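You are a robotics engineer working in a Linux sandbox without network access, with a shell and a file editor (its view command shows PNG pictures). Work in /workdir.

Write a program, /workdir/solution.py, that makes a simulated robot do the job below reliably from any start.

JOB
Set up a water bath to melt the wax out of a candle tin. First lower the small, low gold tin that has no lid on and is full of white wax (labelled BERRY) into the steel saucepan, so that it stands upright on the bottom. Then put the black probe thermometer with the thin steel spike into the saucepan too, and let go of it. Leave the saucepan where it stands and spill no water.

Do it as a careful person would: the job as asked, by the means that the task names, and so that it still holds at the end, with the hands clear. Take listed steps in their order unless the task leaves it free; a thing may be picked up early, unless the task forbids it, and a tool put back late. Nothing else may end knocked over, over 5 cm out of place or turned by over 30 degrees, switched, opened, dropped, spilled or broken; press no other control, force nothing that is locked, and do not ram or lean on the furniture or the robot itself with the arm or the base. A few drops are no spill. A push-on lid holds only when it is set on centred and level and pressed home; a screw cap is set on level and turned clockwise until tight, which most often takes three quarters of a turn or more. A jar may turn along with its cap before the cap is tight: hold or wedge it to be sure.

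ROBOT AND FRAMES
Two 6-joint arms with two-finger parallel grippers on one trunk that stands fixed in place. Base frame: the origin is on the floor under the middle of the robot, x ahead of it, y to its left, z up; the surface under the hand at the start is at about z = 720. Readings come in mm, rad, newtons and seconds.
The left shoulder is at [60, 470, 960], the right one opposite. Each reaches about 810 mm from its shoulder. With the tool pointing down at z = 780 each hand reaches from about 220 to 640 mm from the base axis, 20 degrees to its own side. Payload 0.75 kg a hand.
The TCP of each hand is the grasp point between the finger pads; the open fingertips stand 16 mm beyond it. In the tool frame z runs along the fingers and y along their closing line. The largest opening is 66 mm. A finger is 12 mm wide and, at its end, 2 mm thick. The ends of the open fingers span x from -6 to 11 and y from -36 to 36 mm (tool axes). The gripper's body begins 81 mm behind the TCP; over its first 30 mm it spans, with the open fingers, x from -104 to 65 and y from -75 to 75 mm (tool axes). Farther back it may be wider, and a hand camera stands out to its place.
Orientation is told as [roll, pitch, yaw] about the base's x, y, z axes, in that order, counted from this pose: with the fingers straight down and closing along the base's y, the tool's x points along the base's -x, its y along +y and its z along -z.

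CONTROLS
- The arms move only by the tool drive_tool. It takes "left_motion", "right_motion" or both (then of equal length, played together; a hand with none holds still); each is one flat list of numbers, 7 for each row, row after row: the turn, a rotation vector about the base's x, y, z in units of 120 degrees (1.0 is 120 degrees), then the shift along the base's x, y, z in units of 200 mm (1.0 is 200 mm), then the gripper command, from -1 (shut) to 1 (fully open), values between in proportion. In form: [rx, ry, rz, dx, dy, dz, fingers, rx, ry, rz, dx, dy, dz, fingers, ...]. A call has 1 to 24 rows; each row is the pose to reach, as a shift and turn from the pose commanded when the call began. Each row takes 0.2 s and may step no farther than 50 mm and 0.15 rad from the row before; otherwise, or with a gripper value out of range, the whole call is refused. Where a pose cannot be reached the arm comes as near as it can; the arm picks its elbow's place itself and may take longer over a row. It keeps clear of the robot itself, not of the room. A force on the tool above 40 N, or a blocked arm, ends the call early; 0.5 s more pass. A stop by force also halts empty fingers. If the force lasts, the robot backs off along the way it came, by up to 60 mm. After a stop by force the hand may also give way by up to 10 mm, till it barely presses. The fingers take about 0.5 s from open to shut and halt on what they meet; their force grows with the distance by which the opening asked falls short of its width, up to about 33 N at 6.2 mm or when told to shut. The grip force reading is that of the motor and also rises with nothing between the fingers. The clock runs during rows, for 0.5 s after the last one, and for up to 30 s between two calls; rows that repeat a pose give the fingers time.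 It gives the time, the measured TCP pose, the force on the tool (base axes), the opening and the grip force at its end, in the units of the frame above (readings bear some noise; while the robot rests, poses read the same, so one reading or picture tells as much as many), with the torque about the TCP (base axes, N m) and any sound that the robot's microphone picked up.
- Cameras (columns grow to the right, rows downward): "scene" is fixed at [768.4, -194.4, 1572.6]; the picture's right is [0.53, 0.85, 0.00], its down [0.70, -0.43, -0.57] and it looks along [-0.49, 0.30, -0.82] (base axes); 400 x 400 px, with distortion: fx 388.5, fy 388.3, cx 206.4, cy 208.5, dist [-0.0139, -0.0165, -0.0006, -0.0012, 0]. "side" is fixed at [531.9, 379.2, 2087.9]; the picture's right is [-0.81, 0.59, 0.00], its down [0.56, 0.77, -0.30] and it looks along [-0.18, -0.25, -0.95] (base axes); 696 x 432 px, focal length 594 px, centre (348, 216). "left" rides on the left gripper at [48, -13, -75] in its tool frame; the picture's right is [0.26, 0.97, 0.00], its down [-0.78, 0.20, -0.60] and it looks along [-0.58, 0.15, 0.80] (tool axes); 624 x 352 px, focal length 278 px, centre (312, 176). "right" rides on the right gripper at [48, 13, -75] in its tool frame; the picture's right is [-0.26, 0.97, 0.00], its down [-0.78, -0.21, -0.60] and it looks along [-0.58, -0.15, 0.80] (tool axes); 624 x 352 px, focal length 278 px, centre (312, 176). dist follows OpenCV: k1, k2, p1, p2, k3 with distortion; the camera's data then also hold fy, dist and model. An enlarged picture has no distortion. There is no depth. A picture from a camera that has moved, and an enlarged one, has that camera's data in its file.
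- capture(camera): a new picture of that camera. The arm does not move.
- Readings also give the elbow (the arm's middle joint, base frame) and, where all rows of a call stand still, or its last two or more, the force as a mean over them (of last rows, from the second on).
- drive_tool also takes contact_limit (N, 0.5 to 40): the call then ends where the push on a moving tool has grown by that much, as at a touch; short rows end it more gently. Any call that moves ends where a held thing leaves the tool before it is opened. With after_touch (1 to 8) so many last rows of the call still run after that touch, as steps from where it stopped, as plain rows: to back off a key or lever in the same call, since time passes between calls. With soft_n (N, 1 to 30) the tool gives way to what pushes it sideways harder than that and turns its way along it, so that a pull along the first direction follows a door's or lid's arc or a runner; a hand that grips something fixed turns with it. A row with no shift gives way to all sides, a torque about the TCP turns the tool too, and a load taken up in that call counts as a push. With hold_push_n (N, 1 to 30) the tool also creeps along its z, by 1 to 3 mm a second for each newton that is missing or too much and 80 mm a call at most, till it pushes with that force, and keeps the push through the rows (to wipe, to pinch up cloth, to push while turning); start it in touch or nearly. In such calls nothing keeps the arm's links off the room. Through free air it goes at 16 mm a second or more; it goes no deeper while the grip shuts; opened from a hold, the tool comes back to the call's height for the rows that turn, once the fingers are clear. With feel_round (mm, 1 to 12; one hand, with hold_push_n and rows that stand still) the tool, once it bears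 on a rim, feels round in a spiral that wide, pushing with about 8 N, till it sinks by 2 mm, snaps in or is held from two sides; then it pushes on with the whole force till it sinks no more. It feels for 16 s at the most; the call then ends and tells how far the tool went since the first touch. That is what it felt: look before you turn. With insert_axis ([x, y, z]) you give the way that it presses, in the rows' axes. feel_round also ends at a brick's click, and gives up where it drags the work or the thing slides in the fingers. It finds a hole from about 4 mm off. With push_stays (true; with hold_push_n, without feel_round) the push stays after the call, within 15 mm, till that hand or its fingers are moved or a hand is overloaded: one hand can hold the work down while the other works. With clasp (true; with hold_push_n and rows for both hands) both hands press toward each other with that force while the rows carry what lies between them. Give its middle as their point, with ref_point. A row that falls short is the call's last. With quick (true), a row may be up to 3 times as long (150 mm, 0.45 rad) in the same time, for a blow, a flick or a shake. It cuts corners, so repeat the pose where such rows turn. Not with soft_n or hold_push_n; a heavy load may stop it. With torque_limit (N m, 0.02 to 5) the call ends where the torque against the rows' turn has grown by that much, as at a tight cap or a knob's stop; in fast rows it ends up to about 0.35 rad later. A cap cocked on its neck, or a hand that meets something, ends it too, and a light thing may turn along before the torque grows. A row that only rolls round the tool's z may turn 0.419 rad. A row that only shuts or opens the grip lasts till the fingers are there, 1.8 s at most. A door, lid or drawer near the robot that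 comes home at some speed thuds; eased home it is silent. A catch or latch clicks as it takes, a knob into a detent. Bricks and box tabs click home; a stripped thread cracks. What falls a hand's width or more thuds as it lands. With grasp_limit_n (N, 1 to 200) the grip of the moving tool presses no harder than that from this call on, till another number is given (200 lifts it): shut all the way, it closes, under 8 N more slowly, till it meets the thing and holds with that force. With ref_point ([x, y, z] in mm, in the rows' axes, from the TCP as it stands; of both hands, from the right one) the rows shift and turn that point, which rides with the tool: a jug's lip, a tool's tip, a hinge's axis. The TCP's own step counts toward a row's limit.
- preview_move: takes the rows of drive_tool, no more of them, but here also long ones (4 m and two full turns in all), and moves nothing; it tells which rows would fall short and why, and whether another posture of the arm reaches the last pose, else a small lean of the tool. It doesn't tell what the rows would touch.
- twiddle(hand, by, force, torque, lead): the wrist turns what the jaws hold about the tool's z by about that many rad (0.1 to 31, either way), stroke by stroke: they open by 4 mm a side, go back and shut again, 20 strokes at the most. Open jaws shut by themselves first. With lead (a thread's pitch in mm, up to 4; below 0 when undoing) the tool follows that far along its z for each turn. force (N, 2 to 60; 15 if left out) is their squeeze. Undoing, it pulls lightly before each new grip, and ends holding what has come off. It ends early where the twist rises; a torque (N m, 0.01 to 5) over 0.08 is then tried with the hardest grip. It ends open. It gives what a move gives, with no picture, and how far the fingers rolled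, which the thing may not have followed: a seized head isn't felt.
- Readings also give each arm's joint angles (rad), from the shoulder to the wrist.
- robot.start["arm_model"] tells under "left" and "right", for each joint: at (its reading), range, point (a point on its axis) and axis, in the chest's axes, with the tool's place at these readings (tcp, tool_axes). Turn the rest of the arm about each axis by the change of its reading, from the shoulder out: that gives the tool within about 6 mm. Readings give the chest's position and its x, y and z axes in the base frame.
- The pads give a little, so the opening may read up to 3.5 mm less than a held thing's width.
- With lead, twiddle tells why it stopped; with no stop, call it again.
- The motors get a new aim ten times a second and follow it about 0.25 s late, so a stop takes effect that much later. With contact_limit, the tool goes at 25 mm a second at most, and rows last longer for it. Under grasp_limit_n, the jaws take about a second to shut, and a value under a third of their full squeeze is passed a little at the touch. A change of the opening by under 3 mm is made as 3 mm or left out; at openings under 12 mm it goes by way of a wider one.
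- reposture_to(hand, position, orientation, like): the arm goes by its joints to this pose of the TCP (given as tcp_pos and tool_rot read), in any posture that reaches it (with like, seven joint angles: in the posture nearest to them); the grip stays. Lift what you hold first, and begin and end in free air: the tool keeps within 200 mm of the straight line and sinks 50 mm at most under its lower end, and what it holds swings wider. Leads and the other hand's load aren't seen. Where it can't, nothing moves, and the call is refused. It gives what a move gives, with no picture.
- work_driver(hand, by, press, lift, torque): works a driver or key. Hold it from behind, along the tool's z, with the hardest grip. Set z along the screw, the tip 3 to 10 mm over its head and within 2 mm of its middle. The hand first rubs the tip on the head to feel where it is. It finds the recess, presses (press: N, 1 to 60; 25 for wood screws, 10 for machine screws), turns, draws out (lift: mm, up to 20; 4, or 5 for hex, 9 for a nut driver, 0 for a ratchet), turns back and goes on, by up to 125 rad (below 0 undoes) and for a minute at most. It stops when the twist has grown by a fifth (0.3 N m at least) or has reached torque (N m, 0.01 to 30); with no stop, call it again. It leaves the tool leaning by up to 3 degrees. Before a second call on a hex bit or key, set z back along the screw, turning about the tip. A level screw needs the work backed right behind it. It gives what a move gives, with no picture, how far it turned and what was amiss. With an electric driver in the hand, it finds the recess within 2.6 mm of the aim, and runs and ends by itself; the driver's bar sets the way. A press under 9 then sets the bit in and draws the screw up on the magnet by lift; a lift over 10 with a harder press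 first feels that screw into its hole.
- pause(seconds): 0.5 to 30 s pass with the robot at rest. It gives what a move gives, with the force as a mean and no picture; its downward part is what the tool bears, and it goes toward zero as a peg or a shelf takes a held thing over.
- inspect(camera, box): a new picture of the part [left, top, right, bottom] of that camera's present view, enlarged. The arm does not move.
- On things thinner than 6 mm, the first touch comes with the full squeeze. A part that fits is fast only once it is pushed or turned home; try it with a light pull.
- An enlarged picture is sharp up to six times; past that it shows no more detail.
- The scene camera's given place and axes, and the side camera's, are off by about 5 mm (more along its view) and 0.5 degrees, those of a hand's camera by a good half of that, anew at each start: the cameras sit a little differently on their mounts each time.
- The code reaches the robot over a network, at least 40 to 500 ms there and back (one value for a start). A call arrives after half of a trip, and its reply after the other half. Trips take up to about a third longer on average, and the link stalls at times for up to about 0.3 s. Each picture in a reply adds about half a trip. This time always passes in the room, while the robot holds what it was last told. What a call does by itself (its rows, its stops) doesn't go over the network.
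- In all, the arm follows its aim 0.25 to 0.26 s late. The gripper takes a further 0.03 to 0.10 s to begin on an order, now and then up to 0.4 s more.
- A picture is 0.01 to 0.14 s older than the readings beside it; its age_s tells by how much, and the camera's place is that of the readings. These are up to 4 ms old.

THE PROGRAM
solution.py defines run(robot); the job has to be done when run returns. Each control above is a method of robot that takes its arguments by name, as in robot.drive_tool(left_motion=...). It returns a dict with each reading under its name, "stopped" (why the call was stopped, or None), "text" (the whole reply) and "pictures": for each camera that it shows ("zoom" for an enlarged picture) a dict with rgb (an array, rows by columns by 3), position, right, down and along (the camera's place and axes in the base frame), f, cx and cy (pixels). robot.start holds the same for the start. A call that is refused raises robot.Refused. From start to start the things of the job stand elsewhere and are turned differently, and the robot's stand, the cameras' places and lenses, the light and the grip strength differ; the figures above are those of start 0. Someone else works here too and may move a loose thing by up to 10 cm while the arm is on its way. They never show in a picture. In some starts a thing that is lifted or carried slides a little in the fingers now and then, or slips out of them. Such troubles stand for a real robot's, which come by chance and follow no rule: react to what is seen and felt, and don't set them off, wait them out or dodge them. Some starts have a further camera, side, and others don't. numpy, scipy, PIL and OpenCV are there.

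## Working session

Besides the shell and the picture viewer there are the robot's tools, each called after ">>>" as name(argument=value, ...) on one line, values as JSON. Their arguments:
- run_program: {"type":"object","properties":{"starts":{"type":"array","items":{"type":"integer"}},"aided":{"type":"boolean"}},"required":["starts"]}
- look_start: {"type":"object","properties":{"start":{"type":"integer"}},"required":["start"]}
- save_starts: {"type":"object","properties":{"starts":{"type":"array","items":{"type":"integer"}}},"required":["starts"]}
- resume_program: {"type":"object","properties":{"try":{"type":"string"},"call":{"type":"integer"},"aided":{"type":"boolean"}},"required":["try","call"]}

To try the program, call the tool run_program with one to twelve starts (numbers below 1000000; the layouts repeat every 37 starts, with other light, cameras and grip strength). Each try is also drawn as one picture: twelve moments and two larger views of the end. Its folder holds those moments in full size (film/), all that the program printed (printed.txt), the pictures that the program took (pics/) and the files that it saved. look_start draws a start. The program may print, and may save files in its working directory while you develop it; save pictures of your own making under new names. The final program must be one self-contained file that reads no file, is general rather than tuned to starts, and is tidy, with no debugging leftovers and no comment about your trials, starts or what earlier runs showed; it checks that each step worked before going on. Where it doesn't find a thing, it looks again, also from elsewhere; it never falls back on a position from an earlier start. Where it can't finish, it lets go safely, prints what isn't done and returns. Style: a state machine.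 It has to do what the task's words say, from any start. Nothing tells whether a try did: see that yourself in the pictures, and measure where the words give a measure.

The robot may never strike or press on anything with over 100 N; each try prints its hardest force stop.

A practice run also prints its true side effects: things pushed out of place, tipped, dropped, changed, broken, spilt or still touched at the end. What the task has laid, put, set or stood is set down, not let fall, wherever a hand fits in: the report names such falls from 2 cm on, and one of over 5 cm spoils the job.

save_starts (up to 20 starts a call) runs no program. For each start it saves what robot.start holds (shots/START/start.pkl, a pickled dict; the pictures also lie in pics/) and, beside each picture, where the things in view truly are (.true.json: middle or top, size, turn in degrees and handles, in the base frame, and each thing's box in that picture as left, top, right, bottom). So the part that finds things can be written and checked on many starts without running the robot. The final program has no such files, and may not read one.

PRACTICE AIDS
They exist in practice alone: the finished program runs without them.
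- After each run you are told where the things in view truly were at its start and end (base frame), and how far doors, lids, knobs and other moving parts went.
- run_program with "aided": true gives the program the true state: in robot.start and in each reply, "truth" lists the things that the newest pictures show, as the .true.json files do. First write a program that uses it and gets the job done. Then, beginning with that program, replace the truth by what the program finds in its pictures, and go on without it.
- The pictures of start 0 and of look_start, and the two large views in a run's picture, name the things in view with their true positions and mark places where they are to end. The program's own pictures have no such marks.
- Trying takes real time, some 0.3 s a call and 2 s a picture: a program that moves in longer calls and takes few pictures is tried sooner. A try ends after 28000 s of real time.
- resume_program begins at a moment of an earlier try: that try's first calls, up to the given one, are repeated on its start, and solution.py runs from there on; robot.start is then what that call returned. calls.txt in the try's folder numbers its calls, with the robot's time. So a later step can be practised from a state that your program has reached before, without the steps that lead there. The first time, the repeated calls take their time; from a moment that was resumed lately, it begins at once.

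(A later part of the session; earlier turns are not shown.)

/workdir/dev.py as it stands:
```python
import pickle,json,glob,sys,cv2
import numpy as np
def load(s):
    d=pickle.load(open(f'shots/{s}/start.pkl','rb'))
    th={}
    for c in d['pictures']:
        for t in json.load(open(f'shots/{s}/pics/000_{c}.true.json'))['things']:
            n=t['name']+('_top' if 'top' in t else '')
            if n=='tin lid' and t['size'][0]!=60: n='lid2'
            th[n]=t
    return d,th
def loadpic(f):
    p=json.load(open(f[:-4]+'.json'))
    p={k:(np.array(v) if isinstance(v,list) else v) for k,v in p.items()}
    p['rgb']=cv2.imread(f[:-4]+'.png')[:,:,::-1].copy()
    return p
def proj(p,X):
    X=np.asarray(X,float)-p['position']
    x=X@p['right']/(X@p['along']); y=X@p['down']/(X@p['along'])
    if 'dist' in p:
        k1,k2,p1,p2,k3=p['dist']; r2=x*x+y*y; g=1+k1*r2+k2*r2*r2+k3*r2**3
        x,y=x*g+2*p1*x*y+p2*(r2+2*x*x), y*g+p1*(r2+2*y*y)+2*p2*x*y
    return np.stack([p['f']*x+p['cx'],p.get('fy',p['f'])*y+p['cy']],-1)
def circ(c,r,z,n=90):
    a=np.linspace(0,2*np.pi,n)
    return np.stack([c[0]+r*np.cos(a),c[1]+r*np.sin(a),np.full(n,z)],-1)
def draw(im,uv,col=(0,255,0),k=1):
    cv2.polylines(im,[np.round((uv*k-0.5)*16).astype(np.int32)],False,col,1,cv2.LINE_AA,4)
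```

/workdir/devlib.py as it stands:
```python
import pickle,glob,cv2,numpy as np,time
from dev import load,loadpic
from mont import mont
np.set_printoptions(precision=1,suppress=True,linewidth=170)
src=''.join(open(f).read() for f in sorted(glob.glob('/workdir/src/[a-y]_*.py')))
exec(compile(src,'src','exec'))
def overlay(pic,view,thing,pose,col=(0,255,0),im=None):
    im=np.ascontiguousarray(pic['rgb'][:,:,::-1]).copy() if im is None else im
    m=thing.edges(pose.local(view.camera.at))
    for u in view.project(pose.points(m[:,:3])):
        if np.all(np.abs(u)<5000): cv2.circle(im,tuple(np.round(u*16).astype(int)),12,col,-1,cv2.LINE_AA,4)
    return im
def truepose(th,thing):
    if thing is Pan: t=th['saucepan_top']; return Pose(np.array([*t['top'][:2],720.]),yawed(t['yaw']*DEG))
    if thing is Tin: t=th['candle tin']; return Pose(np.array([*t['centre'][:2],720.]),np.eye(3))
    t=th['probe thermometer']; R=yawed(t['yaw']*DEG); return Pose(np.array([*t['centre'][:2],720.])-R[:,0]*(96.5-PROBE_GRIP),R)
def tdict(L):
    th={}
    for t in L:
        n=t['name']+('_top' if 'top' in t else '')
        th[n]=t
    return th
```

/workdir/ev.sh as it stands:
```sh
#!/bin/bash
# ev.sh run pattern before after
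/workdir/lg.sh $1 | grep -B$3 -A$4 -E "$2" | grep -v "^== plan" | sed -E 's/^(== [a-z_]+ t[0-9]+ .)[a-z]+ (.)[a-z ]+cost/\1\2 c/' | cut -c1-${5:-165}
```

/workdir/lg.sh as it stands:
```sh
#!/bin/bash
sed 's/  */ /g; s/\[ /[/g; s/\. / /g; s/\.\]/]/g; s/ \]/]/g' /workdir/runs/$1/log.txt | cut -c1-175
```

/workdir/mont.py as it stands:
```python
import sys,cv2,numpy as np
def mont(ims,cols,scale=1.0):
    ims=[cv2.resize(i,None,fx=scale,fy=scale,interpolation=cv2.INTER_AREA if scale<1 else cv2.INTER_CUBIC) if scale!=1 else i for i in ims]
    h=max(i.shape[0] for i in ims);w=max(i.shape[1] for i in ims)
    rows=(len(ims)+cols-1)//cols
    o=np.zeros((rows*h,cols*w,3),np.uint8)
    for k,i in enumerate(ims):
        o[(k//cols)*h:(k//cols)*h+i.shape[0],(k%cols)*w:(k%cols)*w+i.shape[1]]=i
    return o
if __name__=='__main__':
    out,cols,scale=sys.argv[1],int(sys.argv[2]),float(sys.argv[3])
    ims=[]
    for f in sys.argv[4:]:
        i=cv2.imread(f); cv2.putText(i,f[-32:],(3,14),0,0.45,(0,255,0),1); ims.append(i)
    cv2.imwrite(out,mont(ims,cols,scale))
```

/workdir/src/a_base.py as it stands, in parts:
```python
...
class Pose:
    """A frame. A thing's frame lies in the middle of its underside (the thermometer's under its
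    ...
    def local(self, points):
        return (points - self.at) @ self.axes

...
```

View /workdir/v/a.png

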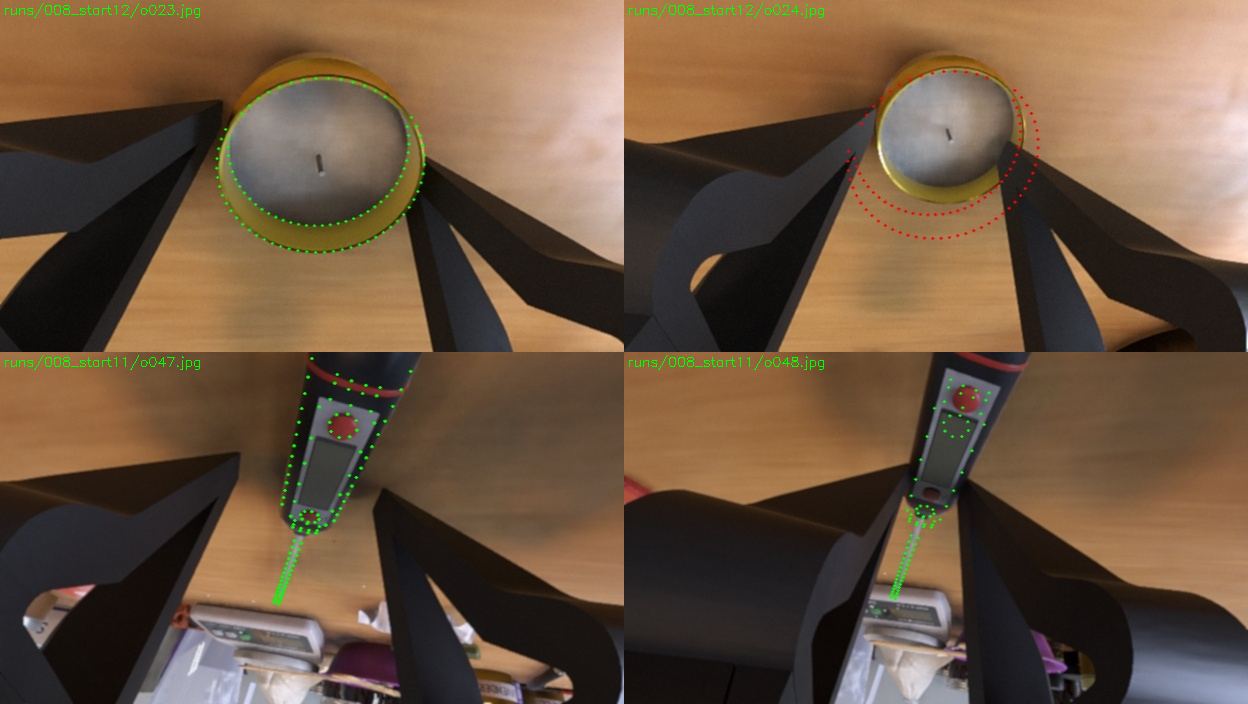

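```bash
cd /workdir && ./ev.sh 008_start8 "== lost" 0 42 150 | grep -v cmd | head -32; echo; ./ev.sh 008_start11 "== lost" 0 400 120 | grep -v cmd | awk '/fit/{ if ($6>0.45) print; next} {print}' | head -40
```

```text
== lost t185 lt c 1.8 src [319.3 -21.5 719.8] hold [3.4 0.3 27.1] [-1.3 -4 -0.2] place [281.4 169.6 789.9] 0 skew [1 2.2 0]
== recover t190 lt c 1.8 src [319.3 -21.5 719.8] hold [3.4 0.3 27.1] [-1.3 -4 -0.2] place [281.4 169.6 789.9] 0 skew [1 2.2 0]
 fit o040 sauce ok sup 0.83 seen 0.71 [329.2 185.5 721.7] d [-3.4 -0.1 -0.4] n [0.6 -0] yaw -18
 fit o040 sauce ok sup 0.83 seen 0.71 [329.2 185.5 721.7] d [-0.5 -0.1 -0.4] n [0.6 -0] yaw 0
 fit o040 therm NO sup 0.25 seen 1.00 [285.9 199.6 790.1] d [4 6.4 1.3] n [20 -24.1] yaw -20
 fit o041 sauce ok sup 0.65 seen 0.71 [331.9 184.4 720.4] d [0.8 -0.9 -2] n [-0.2 -0.1] yaw -18
 fit o041 sauce ok sup 0.64 seen 0.71 [331.9 184.4 720.4] d [-2.2 -0.9 -1.9] n [-0.2 -0.1] yaw -0
 fit o041 therm NO sup 0.15 seen 0.96 [282.3 181.3 787.1] d [0.4 3.3 0.4] n [26.3 -9.6] yaw -2
 fit o042 sauce ok sup 0.85 seen 0.71 [331.8 186.9 721.2] d [0.5 2.8 1] n [0.5 0] yaw -18
 fit o042 therm NO sup 0.17 seen 1.00 [288.7 205.9 787.7] d [-1.1 -5.2 -0.2] n [32.8 11.3] yaw -23
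== search t203 lt c 1.8 src [319.3 -21.5 719.8] hold [3.4 0.3 27.1] [-1.3 -4 -0.2] place [281.4 169.6 789.9] 0 skew [1.6 1.6 0]
== survey t206 lt c 1.8 src [319.3 -21.5 719.8] hold [3.4 0.3 27.1] [-1.3 -4 -0.2] place [281.4 169.6 789.9] 0 skew [1.6 1.6 0]
 fit o044 therm NO sup 0.12 seen 1.00 [708.5 -21.1 720] d [-3.5 -11.1 0] n [2.5 -0.5] yaw -100
 fit o045 therm NO sup 0.16 seen 0.89 [815.5 -52.5 720] d [-6.5 -10.5 0] n [-0 0] yaw -113
 fit o046 therm NO sup 0.26 seen 0.82 [826.8 -20 720] d [4.8 16 0] n [3.2 -1.2] yaw 72
 fit o047 therm NO sup 0.27 seen 0.79 [826.7 -20.4 720] d [4.7 15.6 0] n [3.2 -1.2] yaw 72
 fit o049 therm NO sup 0.15 seen 1.00 [601.3 -317.9 720] d [11.3 6.1 0] n [-1.6 2.7] yaw 32
 fit o050 therm NO sup 0.20 seen 0.85 [712.4 -9.5 720] d [0.4 -3.5 0] n [-1.3 -0.6] yaw 113
 fit o051 therm NO sup 0.15 seen 1.00 [601.9 -317.4 720] d [5.9 2.6 0] n [-1.6 2.7] yaw 32
 fit o052 therm NO sup 0.28 seen 0.56 [842.8 -58.9 720] d [16.8 43.1 0] n [-0.8 0.2] yaw 73
== search t206 lt c 1.8 src [319.3 -21.5 719.8] hold [3.4 0.3 27.1] [-1.3 -4 -0.2] place [281.4 169.6 789.9] 0 skew [1.6 1.6 0]
 fit o053 therm NO sup 0.17 seen 0.82 [194.3 -479.6 719.1] d [-3.7 -27.6 -0.9] n [-0 0.1] yaw -90
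 fit o053 therm NO sup 1.00 seen 0.01 [475.7 -548.5 723.2] d [-32.3 -4.5 3.2] n [-0.1 -0.1] yaw 173
 fit o053 therm NO sup 0.32 seen 0.85 [614.9 -558.1 709.4] d [4.9 -2.1 -10.6] n [0.2 -2.5] yaw 177
 fit o054 therm NO sup 0.14 seen 1.00 [592.3 -327.6 722] d [8.3 4.4 2] n [-0.1 0.4] yaw 32
 fit o054 therm NO sup 0.28 seen 1.00 [675 -291.6 714.6] d [13 4.4 -5.4] n [0.8 -0.6] yaw 27
 fit o054 therm NO sup 0.21 seen 1.00 [719.5 -281.1 714.1] d [1.5 -3.1 -5.9] n [0.4 -1.6] yaw -161
 fit o055 therm NO sup 0.28 seen 1.00 [737.7 -41.7 733.4] d [-30.3 2.3 13.4] n [5.2 0.3] yaw -82
 fit o055 therm NO sup 0.36 seen 0.68 [769.7 13.8 721.2] d [-2.3 7.8 1.2] n [-0 0.5] yaw 67

== lost t212 lt c 1.9 src [400.2 -56.7 718.8] hold [-8 2 27] [-5 -21 0.8] place [313.5 223.2 785.7] -30 skew [-2.4 3.9 -
== recover t214 lt c 1.9 src [400.2 -56.7 718.8] hold [-8 2 27] [-5 -21 0.8] place [313.5 223.2 785.7] -30 skew [-2.4 3.
 fit o050 sauce ok sup 0.94 seen 0.69 [356.3 215.8 718.4] d [-9.6 4.4 0.4] n [2.3 -0.7] yaw -156
 fit o051 sauce ok sup 0.85 seen 0.69 [362 211.4 719.5] d [-1.8 -2.2 -1.2] n [-0.4 -0.3] yaw -156
 fit o051 sauce ok sup 0.85 seen 0.69 [362 211.4 719.5] d [-1.8 0.8 -1.2] n [-0.4 -0.3] yaw -0
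 fit o052 sauce ok sup 0.86 seen 0.73 [366.7 212.5 718.9] d [6.2 2.1 -0.2] n [0.1 0.1] yaw -156
== search t223 lt c 1.9 src [400.2 -56.7 718.8] hold [-8 2 27] [-5 -21 0.8] place [313.5 223.2 785.7] -30 skew [-1.7 1.7
== survey t227 lt c 1.9 src [400.2 -56.7 718.8] hold [-8 2 27] [-5 -21 0.8] place [313.5 223.2 785.7] -30 skew [-1.7 1.7
== search t227 lt c 1.9 src [400.2 -56.7 718.8] hold [-8 2 27] [-5 -21 0.8] place [313.5 223.2 785.7] -30 skew [-1.7 1.7
== recover t266 lt c 1.9 src [400.2 -56.7 718.8] hold [-8 2 27] [-5 -21 0.8] place [313.5 223.2 785.7] -30 skew [-1.7 1.
 fit o071 sauce ok sup 0.92 seen 0.71 [360.7 212.7 721.1] d [-6.4 -0 2.3] n [0.8 -0.3] yaw -156
 fit o072 sauce ok sup 0.75 seen 0.70 [363.4 209 718.1] d [0.2 -2.6 -3.7] n [-1.3 -0.1] yaw -156
 fit o072 sauce ok sup 0.75 seen 0.70 [363.4 209 718.1] d [3.2 -2.6 -3.7] n [-1.3 -0.1] yaw -0
 fit o073 sauce ok sup 0.90 seen 0.75 [364.2 211.3 719.6] d [5.2 2.5 2.3] n [0.4 0.8] yaw -156
== search t278 lt c 1.9 src [400.2 -56.7 718.8] hold [-8 2 27] [-5 -21 0.8] place [313.5 223.2 785.7] -30 skew [-1.5 1.9
== survey t281 lt c 1.9 src [400.2 -56.7 718.8] hold [-8 2 27] [-5 -21 0.8] place [313.5 223.2 785.7] -30 skew [-1.5 1.9
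== search t281 lt c 1.9 src [400.2 -56.7 718.8] hold [-8 2 27] [-5 -21 0.8] place [313.5 223.2 785.7] -30 skew [-1.5 1.9
== recover t320 lt c 1.9 src [400.2 -56.7 718.8] hold [-8 2 27] [-5 -21 0.8] place [313.5 223.2 785.7] -30 skew [-1.5 1.
 fit o092 sauce ok sup 0.92 seen 0.71 [360.4 213.6 720.7] d [-5.1 -0.2 1.4] n [0.9 -0.6] yaw -156
 fit o093 sauce ok sup 0.75 seen 0.71 [363.3 209.5 718.2] d [0.1 -2.2 -3.3] n [-1.3 -0.1] yaw -156
 fit o093 sauce ok sup 0.75 seen 0.71 [363.3 209.5 718.2] d [3.1 -2.2 -3.3] n [-1.3 -0.1] yaw -0
 fit o094 sauce ok sup 0.90 seen 0.74 [364.3 211.7 719.4] d [5.4 2.6 2] n [0.4 0.8] yaw -156
== search t332 lt c 1.9 src [400.2 -56.7 718.8] hold [-8 2 27] [-5 -21 0.8] place [313.5 223.2 785.7] -30 skew [-1.5 1.9
== survey t334 lt c 1.9 src [400.2 -56.7 718.8] hold [-8 2 27] [-5 -21 0.8] place [313.5 223.2 785.7] -30 skew [-1.5 1.9
== search t334 lt c 1.9 src [400.2 -56.7 718.8] hold [-8 2 27] [-5 -21 0.8] place [313.5 223.2 785.7] -30 skew [-1.5 1.9
== finish t334 lt c 1.9 src [400.2 -56.7 718.8] hold [-8 2 27] [-5 -21 0.8] place [313.5 223.2 785.7] -30 skew [-1.5 1.9
```

```bash
cd /workdir && python3 mont.py v/a.png 2 1.0 runs/008_start8/o040.jpg runs/008_start8/o042.jpg runs/008_start11/o050.jpg runs/008_start11/o051.jpg runs/008_start11/o052.jpg runs/008_start11/o053.jpg; ls runs/008_start11/pics | grep -c side
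```

```text
10
```

View /workdir/v/a.png

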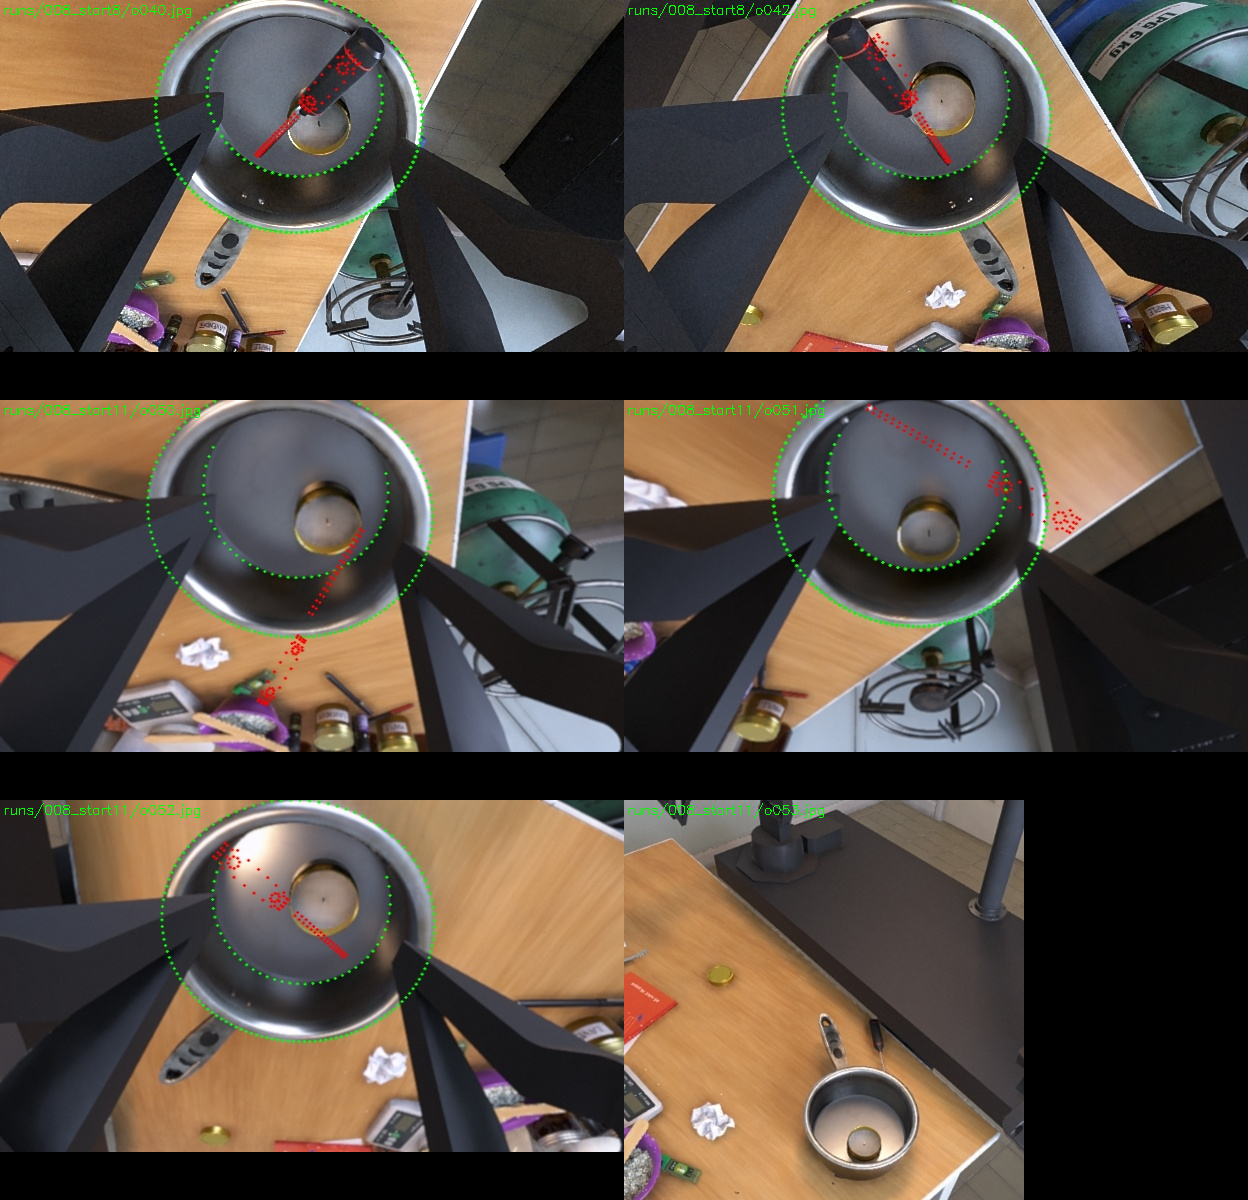

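```bash
cd /workdir && ./ev.sh 008_start7 "== put_back" 6 0 130; ./ev.sh 008_start13 "== put_back" 4 0 130; ./ev.sh 008_start9 "stopped in" 3 3 260;  ./ev.sh 008_start16 "o030 therm" 3 6 130; grep -o "stopped in.*" runs/008_start9/log.txt
```

```text
 l t38 cmd [116.6 233.4 6] [0.3 -1.4 0.2] got [116 227.8 19.7] [-1.6 0.2 -0.1] at [459.6 179.4 872.2] F [16 -10 -3] op 57.1 
 l t40 cmd [0.6 5.6 -13.7] [1.4 -0.7 0.3] got [1.2 4.8 -6.3] [0.7 -0.9 0.2] at [460.8 184.2 865.9] F [10 -7 -1] op 57.1 
 fit o014 candl ok sup 0.87 seen 0.67 [460.3 185.8 839.8] d [0 0.1 0.1] n [-0.3 0.6] yaw -60
 fit o014 sauce NO sup 0.93 seen 0.18 [447.5 211.8 723.5] d [-3 9.3 -0.8] n [0.2 -2.6] yaw 168
 fit o014 sauce NO sup 0.93 seen 0.18 [447.5 212 723.7] d [-0.1 0.5 -0.7] n [0.3 -2.7] yaw 0
 fit o014 sauce NO sup 0.23 seen 0.75 [659.5 21.3 724] d [7.9 -10.2 -0.3] n [-2.4 -1.2] yaw -0
== put_back t40 lc c 3.4 src [341.6 -45.3 720.1] hold [2 -0.4 26.1] [0.2 -10.2 0.2] place [459.6 186.9 730.3] -60 skew [0.6 2.4 0]
 fit o014 candl ok sup 0.98 seen 0.73 [413.2 39.4 838.1] d [-0.2 -0.2 0.1] n [-0.1 -0.5] yaw 30
 fit o014 sauce NO sup 0.82 seen 0.18 [385 43.3 726.1] d [-1.9 5.6 2.2] n [1.2 1] yaw 88
 fit o014 sauce NO sup 0.07 seen 0.28 [476.3 62.5 725.4] d [2.4 6.8 1.4] n [-0.3 -0.1] yaw -0
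 fit o014 sauce NO sup 0.82 seen 0.17 [384.6 43.2 726.2] d [-5.3 -0.5 2.3] n [0.8 0.8] yaw -0
== put_back t33 rc c 7.5 src [557.9 -112.7 721] hold [-2.7 0.2 26.3] [0.3 -14.1 -0.1] place [410.9 37.8 729.9] 30 skew [-1.3 0.2 0
--
 fit o028 candl ok sup 0.98 seen 0.71 [412.5 38.8 833.3] d [-0 -0.1 0] n [-0.2 -0.2] yaw 30
 fit o028 sauce NO sup 0.83 seen 0.18 [385 42.3 723.9] d [-2.4 4.4 0.3] n [1 1] yaw 90
 fit o028 sauce NO sup 0.11 seen 0.30 [465.1 46.9 723.1] d [-3.3 0.1 -0.5] n [0.1 -0.1] yaw 0
 fit o028 sauce NO sup 0.83 seen 0.18 [385 42.3 724] d [-8.3 -4.6 0.3] n [1 1] yaw -0
== put_back t76 rc c 7.7 src [558.2 -113.4 721.1] hold [-1.4 0.1 25.4] [0.4 -13.3 -0.1] place [411.4 37.9 729.6] 30 skew [-1.5 0.2
 l t56 cmd [-1.2 -3.5 0.1] [-0.3 -0.5 0.3] got [-0.5 -5.2 -0.1] [-0.7 -0.7 0.7] at [303.3 9.9 781.7] F [-2 5 3] op 66.1 
 fit o019 candl ok sup 0.93 seen 1.00 [294.4 11.4 717] d [-0.8 -0.1 -0.9] n [1 1.8] yaw -0
 l t58 cmd [-3.5 3.6 -36.3] [-1.4 1.2 -0.4] got [0.8 -4.4 -13.5] [-2.5 -0 0.2] at [304.1 5.5 768.2] F [4 -9 27] op 66.1 
 l t59 cmd [-4.3 8 -22.8] [1.1 1.2 -0.4] got [-0.1 -0.9 0.8] [-0.9 0.2 -0.1] at [304 4.6 769] F [-1 1 2] op 66.1 stopped in row 3 (left hand): the force on the tool passed its
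 fit o020 candl ok sup 0.93 seen 0.94 [296.1 10 716.8] d [0.6 -3.5 -0.2] n [0 0] yaw 0
 l t61 cmd [6.7 3.3 96.7] [0 -0 0] got [4.1 4.7 78.2] [1.7 0.9 -0.1] at [308.1 9.3 847.2] F [-3 2 -9] op 66.1 
 l t62 cmd [2.6 -1.4 18.5] [-1.7 -0.9 0.1] got [3.1 -1.9 18.6] [-1.5 -0.9 0.2] at [311.2 7.4 865.8] F [-1 2 -10] op 66.1 
--
 l t70 cmd [-0.7 -6.3 -31.1] [1 -1.2 0] got [1.1 -5.7 -30.2] [1 -0.8 0] at [306.4 9.6 784.2] F [-9 20 4] op 66.1 
 fit o023 candl ok sup 0.93 seen 1.00 [296.6 9.2 717] d [-0.5 0.2 -1] n [0.5 1] yaw -0
 l t71 cmd [-5 0.7 -38.8] [-1 0.1 -0.1] got [2.4 -8 -16.5] [-2.6 -1.3 0.6] at [308.8 1.6 767.7] F [5 -8 24] op 66.1 
 l t73 cmd [-7.4 8.7 -22.3] [1.6 1.4 -0.5] got [-0.5 -0.7 1] [-0.6 -0.3 -0.1] at [308.3 0.9 768.7] F [-1 2 3] op 66.1 stopped in row 3 (left hand): the force on the tool passe
 fit o024 candl ok sup 0.93 seen 0.95 [297.4 5.3 717] d [0.3 -5 0.1] n [0 0] yaw 0
 l t75 cmd [5.5 3.7 96.8] [0 0 0] got [3.1 5.4 78.9] [1.5 0.9 -0.1] at [311.4 6.3 847.6] F [-4 4 -7] op 66.1 
 l t76 cmd [2.4 -1.7 17.9] [-1.5 -0.9 0] got [2.8 -2.7 17.5] [-1.3 -0.8 0.1] at [314.2 3.6 865.1] F [-3 3 -10] op 66.1 
 r t128 cmd [5.1 22.9 0.5] [5.8 -2.7 -19.6] got [7.1 24.1 0.6] [6.1 -3.6 -19.5] at [300.6 -21.3 896] F [-6 -14 -1] op 19.8 
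 r t129 cmd [-3.2 -0.4 -119.8] [3 -0.3 -0.2] got [-2.1 6.4 -113.6] [3.5 -0.6 0.1] at [298.5 -14.9 782.4] F [0 3 5] op 20.2 
 r t130 cmd [-1.1 -6.8 -6.2] [-0.4 0.3 -0.2] got [-2.5 -7.1 -8.4] [-0.5 0.1 -0.1] at [296 -22 774] F [1 5 5] op 20.2 
 fit o030 therm NO sup 0.10 seen 0.98 [300.1 -20.5 750.5] d [1.4 -0.1 -1.8] n [4 -0.3] yaw 1
== set_down t130 rt c 6.8 src [260.3 -169.7 719.5] hold [-2.6 -1.7 21.7] [8.6 -23 -0.1] place [300 -20 719.5] 0 skew [-2.2 0.5 0.1
 r t132 cmd [1.4 0.3 -22.8] [0.1 0.2 -0.2] got [-0.4 -2.2 -22.4] [-0.2 0.2 0] at [295.6 -24.2 751.6] F [-5 -6 6] op 20.0 
 r t133 cmd [1.2 2.3 0.9] [0.3 0 -0.2] got [0 0.6 -1.2] [0.2 0.3 -0.3] at [295.6 -23.6 750.4] F [-6 -14 6] op 20.0 
 r t134 cmd [1.7 1.9 1] [0 -0.3 0.1] got [2 0.7 -0.6] [-0 -0.2 -0.4] at [297.6 -22.9 749.8] F [-4 -13 5] op 20.0 
 fit o031 therm ok sup 0.54 seen 0.98 [296 -20.3 730.2] d [-4.2 1 2.1] n [3.6 -4.4] yaw 3
 r t135 cmd [-0 -0 -3] [0 0 0] got [0.8 -0.3 -0.6] [-0 -0.3 -0.1] at [298.4 -23.2 749.2] F [-3 -6 7] op 20.0 
stopped in row 3 (left hand): the force on the tool passed its limit at 48 N (the readings are from after the stop); the commanded pose is now the measured one
stopped in row 3 (left hand): the force on the tool passed its limit at 45 N (the readings are from after the stop); the commanded pose is now the measured one
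```

```bash
cd /workdir && ./ev.sh 008_start9 "== approach t(4|5|6|7)" 0 14 150 | sed -n 1,62p | grep -v "t6[12] \|t7[56] " ; python3 mont.py v/a.png 2 1.0 runs/008_start9/o023.jpg runs/008_start9/o024.jpg runs/008_start16/o029.jpg runs/008_start16/o030.jpg
```

```text
== approach t6 rc c 6.8 src [544.8 -108.7 720] hold [-0.2 0 26.2] [0 -15 0] place [300 20 720] 15 skew [0 0 0]
 r t10 cmd [153.3 556.2 -94.4] [2.9 -16.7 29.6] got [152 552.4 -94.4] [2.2 -17 29.2] at [497.8 -138.9 885] F [-14 -13 0] op 66.1 
 r t11 cmd [1.3 3.8 -39] [0.5 0.4 0.5] got [3 5.5 -34.7] [0.3 -0.2 0.7] at [500.8 -133.4 850.3] F [2 1 6] op 66.1 
 fit o008 candl ok sup 0.76 seen 1.00 [535.3 -114.7 719.5] d [-9.5 -6 -0.5] n [0 0] yaw 30
 fit o008 candl ok sup 0.76 seen 1.00 [534.8 -115.1 720.2] d [0.6 -0.4 0.2] n [0 0] yaw 0
 r t13 cmd [18.2 9.3 -35.1] [0.2 0.6 -0.2] got [13.9 8.8 -39.7] [0.1 1.3 0.2] at [514.7 -124.6 810.6] F [-16 -11 2] op 66.1 
 r t14 cmd [5 0.9 1.3] [0.1 -0.7 -0.4] got [5.5 0.8 0] [0 -0.6 -0.3] at [520.2 -123.8 810.6] F [-16 -12 3] op 66.1 
 fit o009 candl ok sup 0.91 seen 1.00 [535.4 -115.8 720.5] d [0.2 -1.1 1.1] n [2.5 -1.7] yaw 30
 r t15 cmd [10.1 -0 -24.7] [1.8 2.4 -0.1] got [8.5 -1.3 -24.3] [1.6 2.3 -0.2] at [528.7 -125.1 786.3] F [-14 -10 4] op 66.1 
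 fit o010 candl ok sup 0.88 seen 1.00 [540.5 -118 721] d [1.2 0.6 -0] n [-0 -0.2] yaw 30
 r t17 cmd [11 6.4 -36.2] [0.5 0.1 0.1] got [10.8 6.5 -36.2] [0.5 0.3 0] at [539.5 -118.6 750.1] F [-17 -11 6] op 66.1 
 r t18 cmd [-0 -0 -2.9] [0 0 0] got [0.3 0.3 -3.2] [0.1 -0.1 0] at [539.8 -118.3 746.9] F [-16 -11 6] op 66.1 
 fit o011 candl ok sup 0.97 seen 0.87 [540.8 -118.2 721.1] d [0.3 0.1 0.1] n [0 0] yaw 30
== grasp t18 rc c 6.8 src [540.8 -118.2 721.1] hold [-0.2 0 26.2] [0 -15 0] place [300 20 720] 15 skew [-3 -0.8 0]
 r t20 cmd [0 0 0] [0 0 0] got [1.6 0.9 0.1] [0.1 -0.1 0] at [541.4 -117.4 747] F [-11 -7 6] op 56.8 
--
== approach t48 lc c 0.8 src [298.6 15.5 719.7] hold [4 0 25.5] [0 5 0] place [440.6 222.3 727.2] -60 skew [-2.6 1.4 0]
 l t51 cmd [-110.5 -190.4 -21.3] [0 2.3 -0.1] got [-108 -189.8 -21.9] [1.6 1.8 -0] at [289.8 16.1 884.4] F [-11 20 -2] op 66.1 
 l t52 cmd [-2.5 -0.6 -27.5] [-0.3 0.7 -0.2] got [-1.1 -5 -22.4] [-0.9 0.6 -0.2] at [288.7 11.1 862] F [2 -6 5] op 66.1 
 fit o017 candl ok sup 0.80 seen 1.00 [295.9 13.7 720.8] d [-2.8 -1.8 1.1] n [0 0] yaw 0
 fit o017 candl ok sup 0.79 seen 1.00 [295.9 13.7 720.7] d [0.2 -0.3 1.1] n [0 0] yaw 0
 l t53 cmd [17.4 2.6 -44] [0.6 0.1 0.1] got [13.8 6.3 -48.3] [1.1 0.6 0.2] at [302.5 17.4 813.7] F [-7 10 3] op 66.1 
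 fit o018 candl ok sup 0.88 seen 1.00 [296.7 14.6 717.7] d [0.9 0.8 -3.1] n [-0.9 -1.8] yaw -0
 l t55 cmd [0.2 -5.8 -30.4] [1.2 -1.4 -0.1] got [1.3 -2.3 -31.9] [1.5 -0.9 -0.5] at [303.8 15.1 781.8] F [-9 18 5] op 66.1 
 l t56 cmd [-1.2 -3.5 0.1] [-0.3 -0.5 0.3] got [-0.5 -5.2 -0.1] [-0.7 -0.7 0.7] at [303.3 9.9 781.7] F [-2 5 3] op 66.1 
 fit o019 candl ok sup 0.93 seen 1.00 [294.4 11.4 717] d [-0.8 -0.1 -0.9] n [1 1.8] yaw -0
 l t58 cmd [-3.5 3.6 -36.3] [-1.4 1.2 -0.4] got [0.8 -4.4 -13.5] [-2.5 -0 0.2] at [304.1 5.5 768.2] F [4 -9 27] op 66.1 
 l t59 cmd [-4.3 8 -22.8] [1.1 1.2 -0.4] got [-0.1 -0.9 0.8] [-0.9 0.2 -0.1] at [304 4.6 769] F [-1 1 2] op 66.1 stopped in row 3 (left hand): the for
 fit o020 candl ok sup 0.93 seen 0.94 [296.1 10 716.8] d [0.6 -3.5 -0.2] n [0 0] yaw 0
--
 l t63 cmd [0 0 19.2] [0 0 0] got [0.8 -0.7 19.3] [-0.1 -0 -0.2] at [312 6.7 885.1] F [-3 3 -10] op 66.1 
 l t64 cmd [-27.2 3.3 -0.1] [1.7 1 -0.2] got [-21 0.2 6.6] [0.7 0.5 -0] at [291 6.9 891.7] F [11 -22 -1] op 66.1 
 l t65 cmd [-6.2 3.1 -37.7] [1.2 0.5 -0.2] got [-7.8 2.7 -19.1] [0.1 -0.2 -0.1] at [283.2 9.6 872.6] F [5 -7 6] op 66.1 
 l t66 cmd [1.6 0.4 -18.6] [1.1 0.7 -0.2] got [-0.6 1.5 -17.8] [1.1 0.6 -0.6] at [282.6 11.1 854.8] F [-2 4 4] op 66.1 
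 fit o021 candl ok sup 0.84 seen 1.00 [297.6 11.4 720.6] d [1.5 1.4 3.9] n [0 0] yaw 0
 fit o021 candl ok sup 0.84 seen 1.00 [297.6 11.4 720.7] d [-0 -0.1 3.9] n [0 0] yaw 0
 l t68 cmd [25.3 0.3 -36.9] [0.1 0.2 0.4] got [22.7 4.2 -40.4] [0.4 0.6 0.4] at [305.3 15.3 814.4] F [-11 19 2] op 66.1 
 fit o022 candl ok sup 0.82 seen 1.00 [298.2 11.5 717.7] d [0.6 0.1 -2.9] n [-0.7 -1.5] yaw -0
 fit o022 candl ok sup 0.82 seen 1.00 [298.2 11.5 717.7] d [0.6 1.6 -2.9] n [-0.7 -1.5] yaw -0
 l t70 cmd [-0.7 -6.3 -31.1] [1 -1.2 0] got [1.1 -5.7 -30.2] [1 -0.8 0] at [306.4 9.6 784.2] F [-9 20 4] op 66.1 
 fit o023 candl ok sup 0.93 seen 1.00 [296.6 9.2 717] d [-0.5 0.2 -1] n [0.5 1] yaw -0
 l t71 cmd [-5 0.7 -38.8] [-1 0.1 -0.1] got [2.4 -8 -16.5] [-2.6 -1.3 0.6] at [308.8 1.6 767.7] F [5 -8 24] op 66.1 
 l t73 cmd [-7.4 8.7 -22.3] [1.6 1.4 -0.5] got [-0.5 -0.7 1] [-0.6 -0.3 -0.1] at [308.3 0.9 768.7] F [-1 2 3] op 66.1 stopped in row 3 (left hand): th
 fit o024 candl ok sup 0.93 seen 0.95 [297.4 5.3 717] d [0.3 -5 0.1] n [0 0] yaw 0
--
 l t77 cmd [0 0 19.9] [0 0 0] got [0.5 -0.9 19.7] [-0 -0 0] at [314.7 2.7 884.8] F [-2 3 -9] op 66.1 
 l t78 cmd [-28.6 2.6 0.2] [1.8 1.6 -0.4] got [-22.5 -0.1 7.2] [0.9 0.7 -0.6] at [292.2 2.6 892] F [12 -21 -2] op 66.1 
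 l t79 cmd [-6.1 2.7 -37.7] [0.9 0.9 0.1] got [-6.9 2.5 -21] [-0.4 0.4 0.1] at [285.3 5.1 871] F [5 -10 4] op 66.1 
 l t80 cmd [0.8 0.2 -16.7] [1.3 0.5 -0] got [-1.1 2.1 -15.1] [1.3 0.7 -0.1] at [284.2 7.2 855.9] F [-4 9 3] op 66.1 
 fit o025 candl ok sup 0.80 seen 1.00 [299.2 6.2 720.3] d [1.8 0.9 3.2] n [0 0] yaw 0
 fit o025 candl ok sup 0.79 seen 1.00 [299.2 6.2 720.3] d [-1.2 0.9 3.2] n [0 0] yaw 0
 l t82 cmd [25.3 -1 -38.4] [0.2 -0.2 0] got [21.2 0.2 -40] [0.3 0.1 -0] at [305.4 7.4 815.9] F [-11 18 3] op 66.1 
 fit o026 candl ok sup 0.81 seen 1.00 [298.9 6.4 717.9] d [-0.3 0.1 -2.3] n [-0.3 -0.6] yaw -0
 fit o026 candl ok sup 0.81 seen 1.00 [298.9 6.4 717.9] d [1.2 0.1 -2.3] n [-0.3 -0.7] yaw -0
 l t84 cmd [0.6 -2.1 -32.6] [0.4 -0.6 0] got [3.1 -1.1 -33.3] [0.7 -0.3 -0.1] at [308.5 6.3 782.6] F [-10 20 3] op 66.1 
 l t84 cmd [-2.6 -1 0.2] [-0.3 -0.3 0.1] got [0 -4.1 -0.5] [-0.8 -0.7 0.5] at [308.5 2.2 782.1] F [5 -10 3] op 66.1 
 l t85 cmd [-2.6 3.1 0.2] [0.5 0.5 -0.4] got [-2.7 2.9 -3.1] [0.6 0.3 -0.2] at [305.8 5.1 779] F [6 -11 0] op 66.1 
 fit o027 candl ok sup 0.93 seen 1.00 [298.5 4.8 717.2] d [0.1 -0.5 -0.8] n [0.6 1] yaw -0
```

View /workdir/v/a.png

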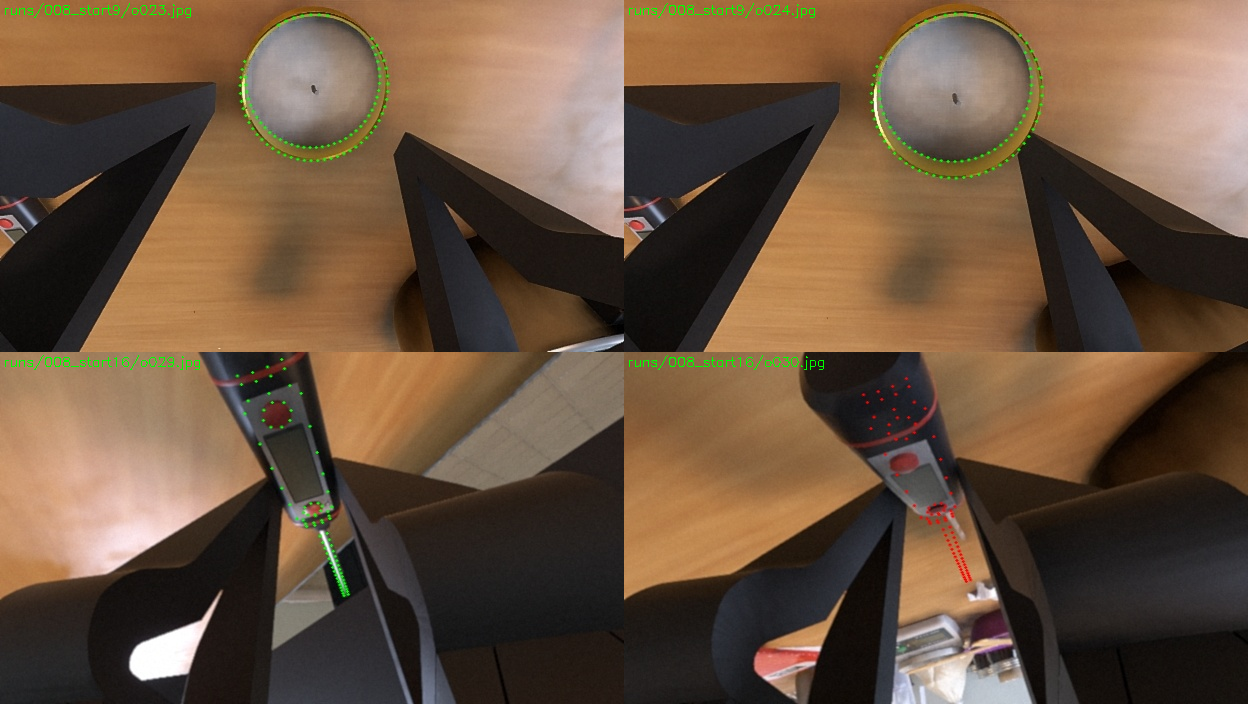

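```bash
cd /workdir && cat > u13.py <<'EOF'
from devlib import *
def crops(run,pt,half=60,n=4):
    D=pickle.load(open('runs/%s/views.pkl'%run,'rb')); out=[]
    for i,(pic,at,ax,hid) in enumerate(D['views']):
        if i<n: continue
        cam=Pose(at,ax); q=cam.local(np.array(pt,float))
        if q[2]<0: continue
        u=q[:2]/q[2]*pic['f']+[pic['cx'],pic['cy']]; h,w=pic['rgb'].shape[:2]
        if 0<u[0]<w and 0<u[1]<h: out.append((pic['f']/q[2],i,u))
    out.sort(key=lambda x:-x[0]); ims=[]
    for s,i,u in out[:3]:
        k=400/(2*half*s); M=np.array([[k,0,200-k*u[0]],[0,k,200-k*u[1]]])
        im=cv2.warpAffine(np.ascontiguousarray(D['views'][i][0]['rgb'][:,:,::-1]),M,(400,400),flags=cv2.INTER_CUBIC)
        ims.append((255*(im/255.)**0.7).astype(np.uint8)); print(run,i+1,s)
    return np.hstack(ims)
cv2.imwrite('v/a.png',np.vstack([crops('008_start8',[285,205,795],n=39),crops('008_start11',[187,65,730],n=49)]))
EOF
python3 u13.py
```

```text
008_start8 42 1.4726347217778348
008_start8 40 1.4212146665407137
008_start8 41 1.252374370936279
008_start11 54 1.3185946762532197
008_start11 75 1.3185946762532197
008_start11 96 1.3185946762532197
```

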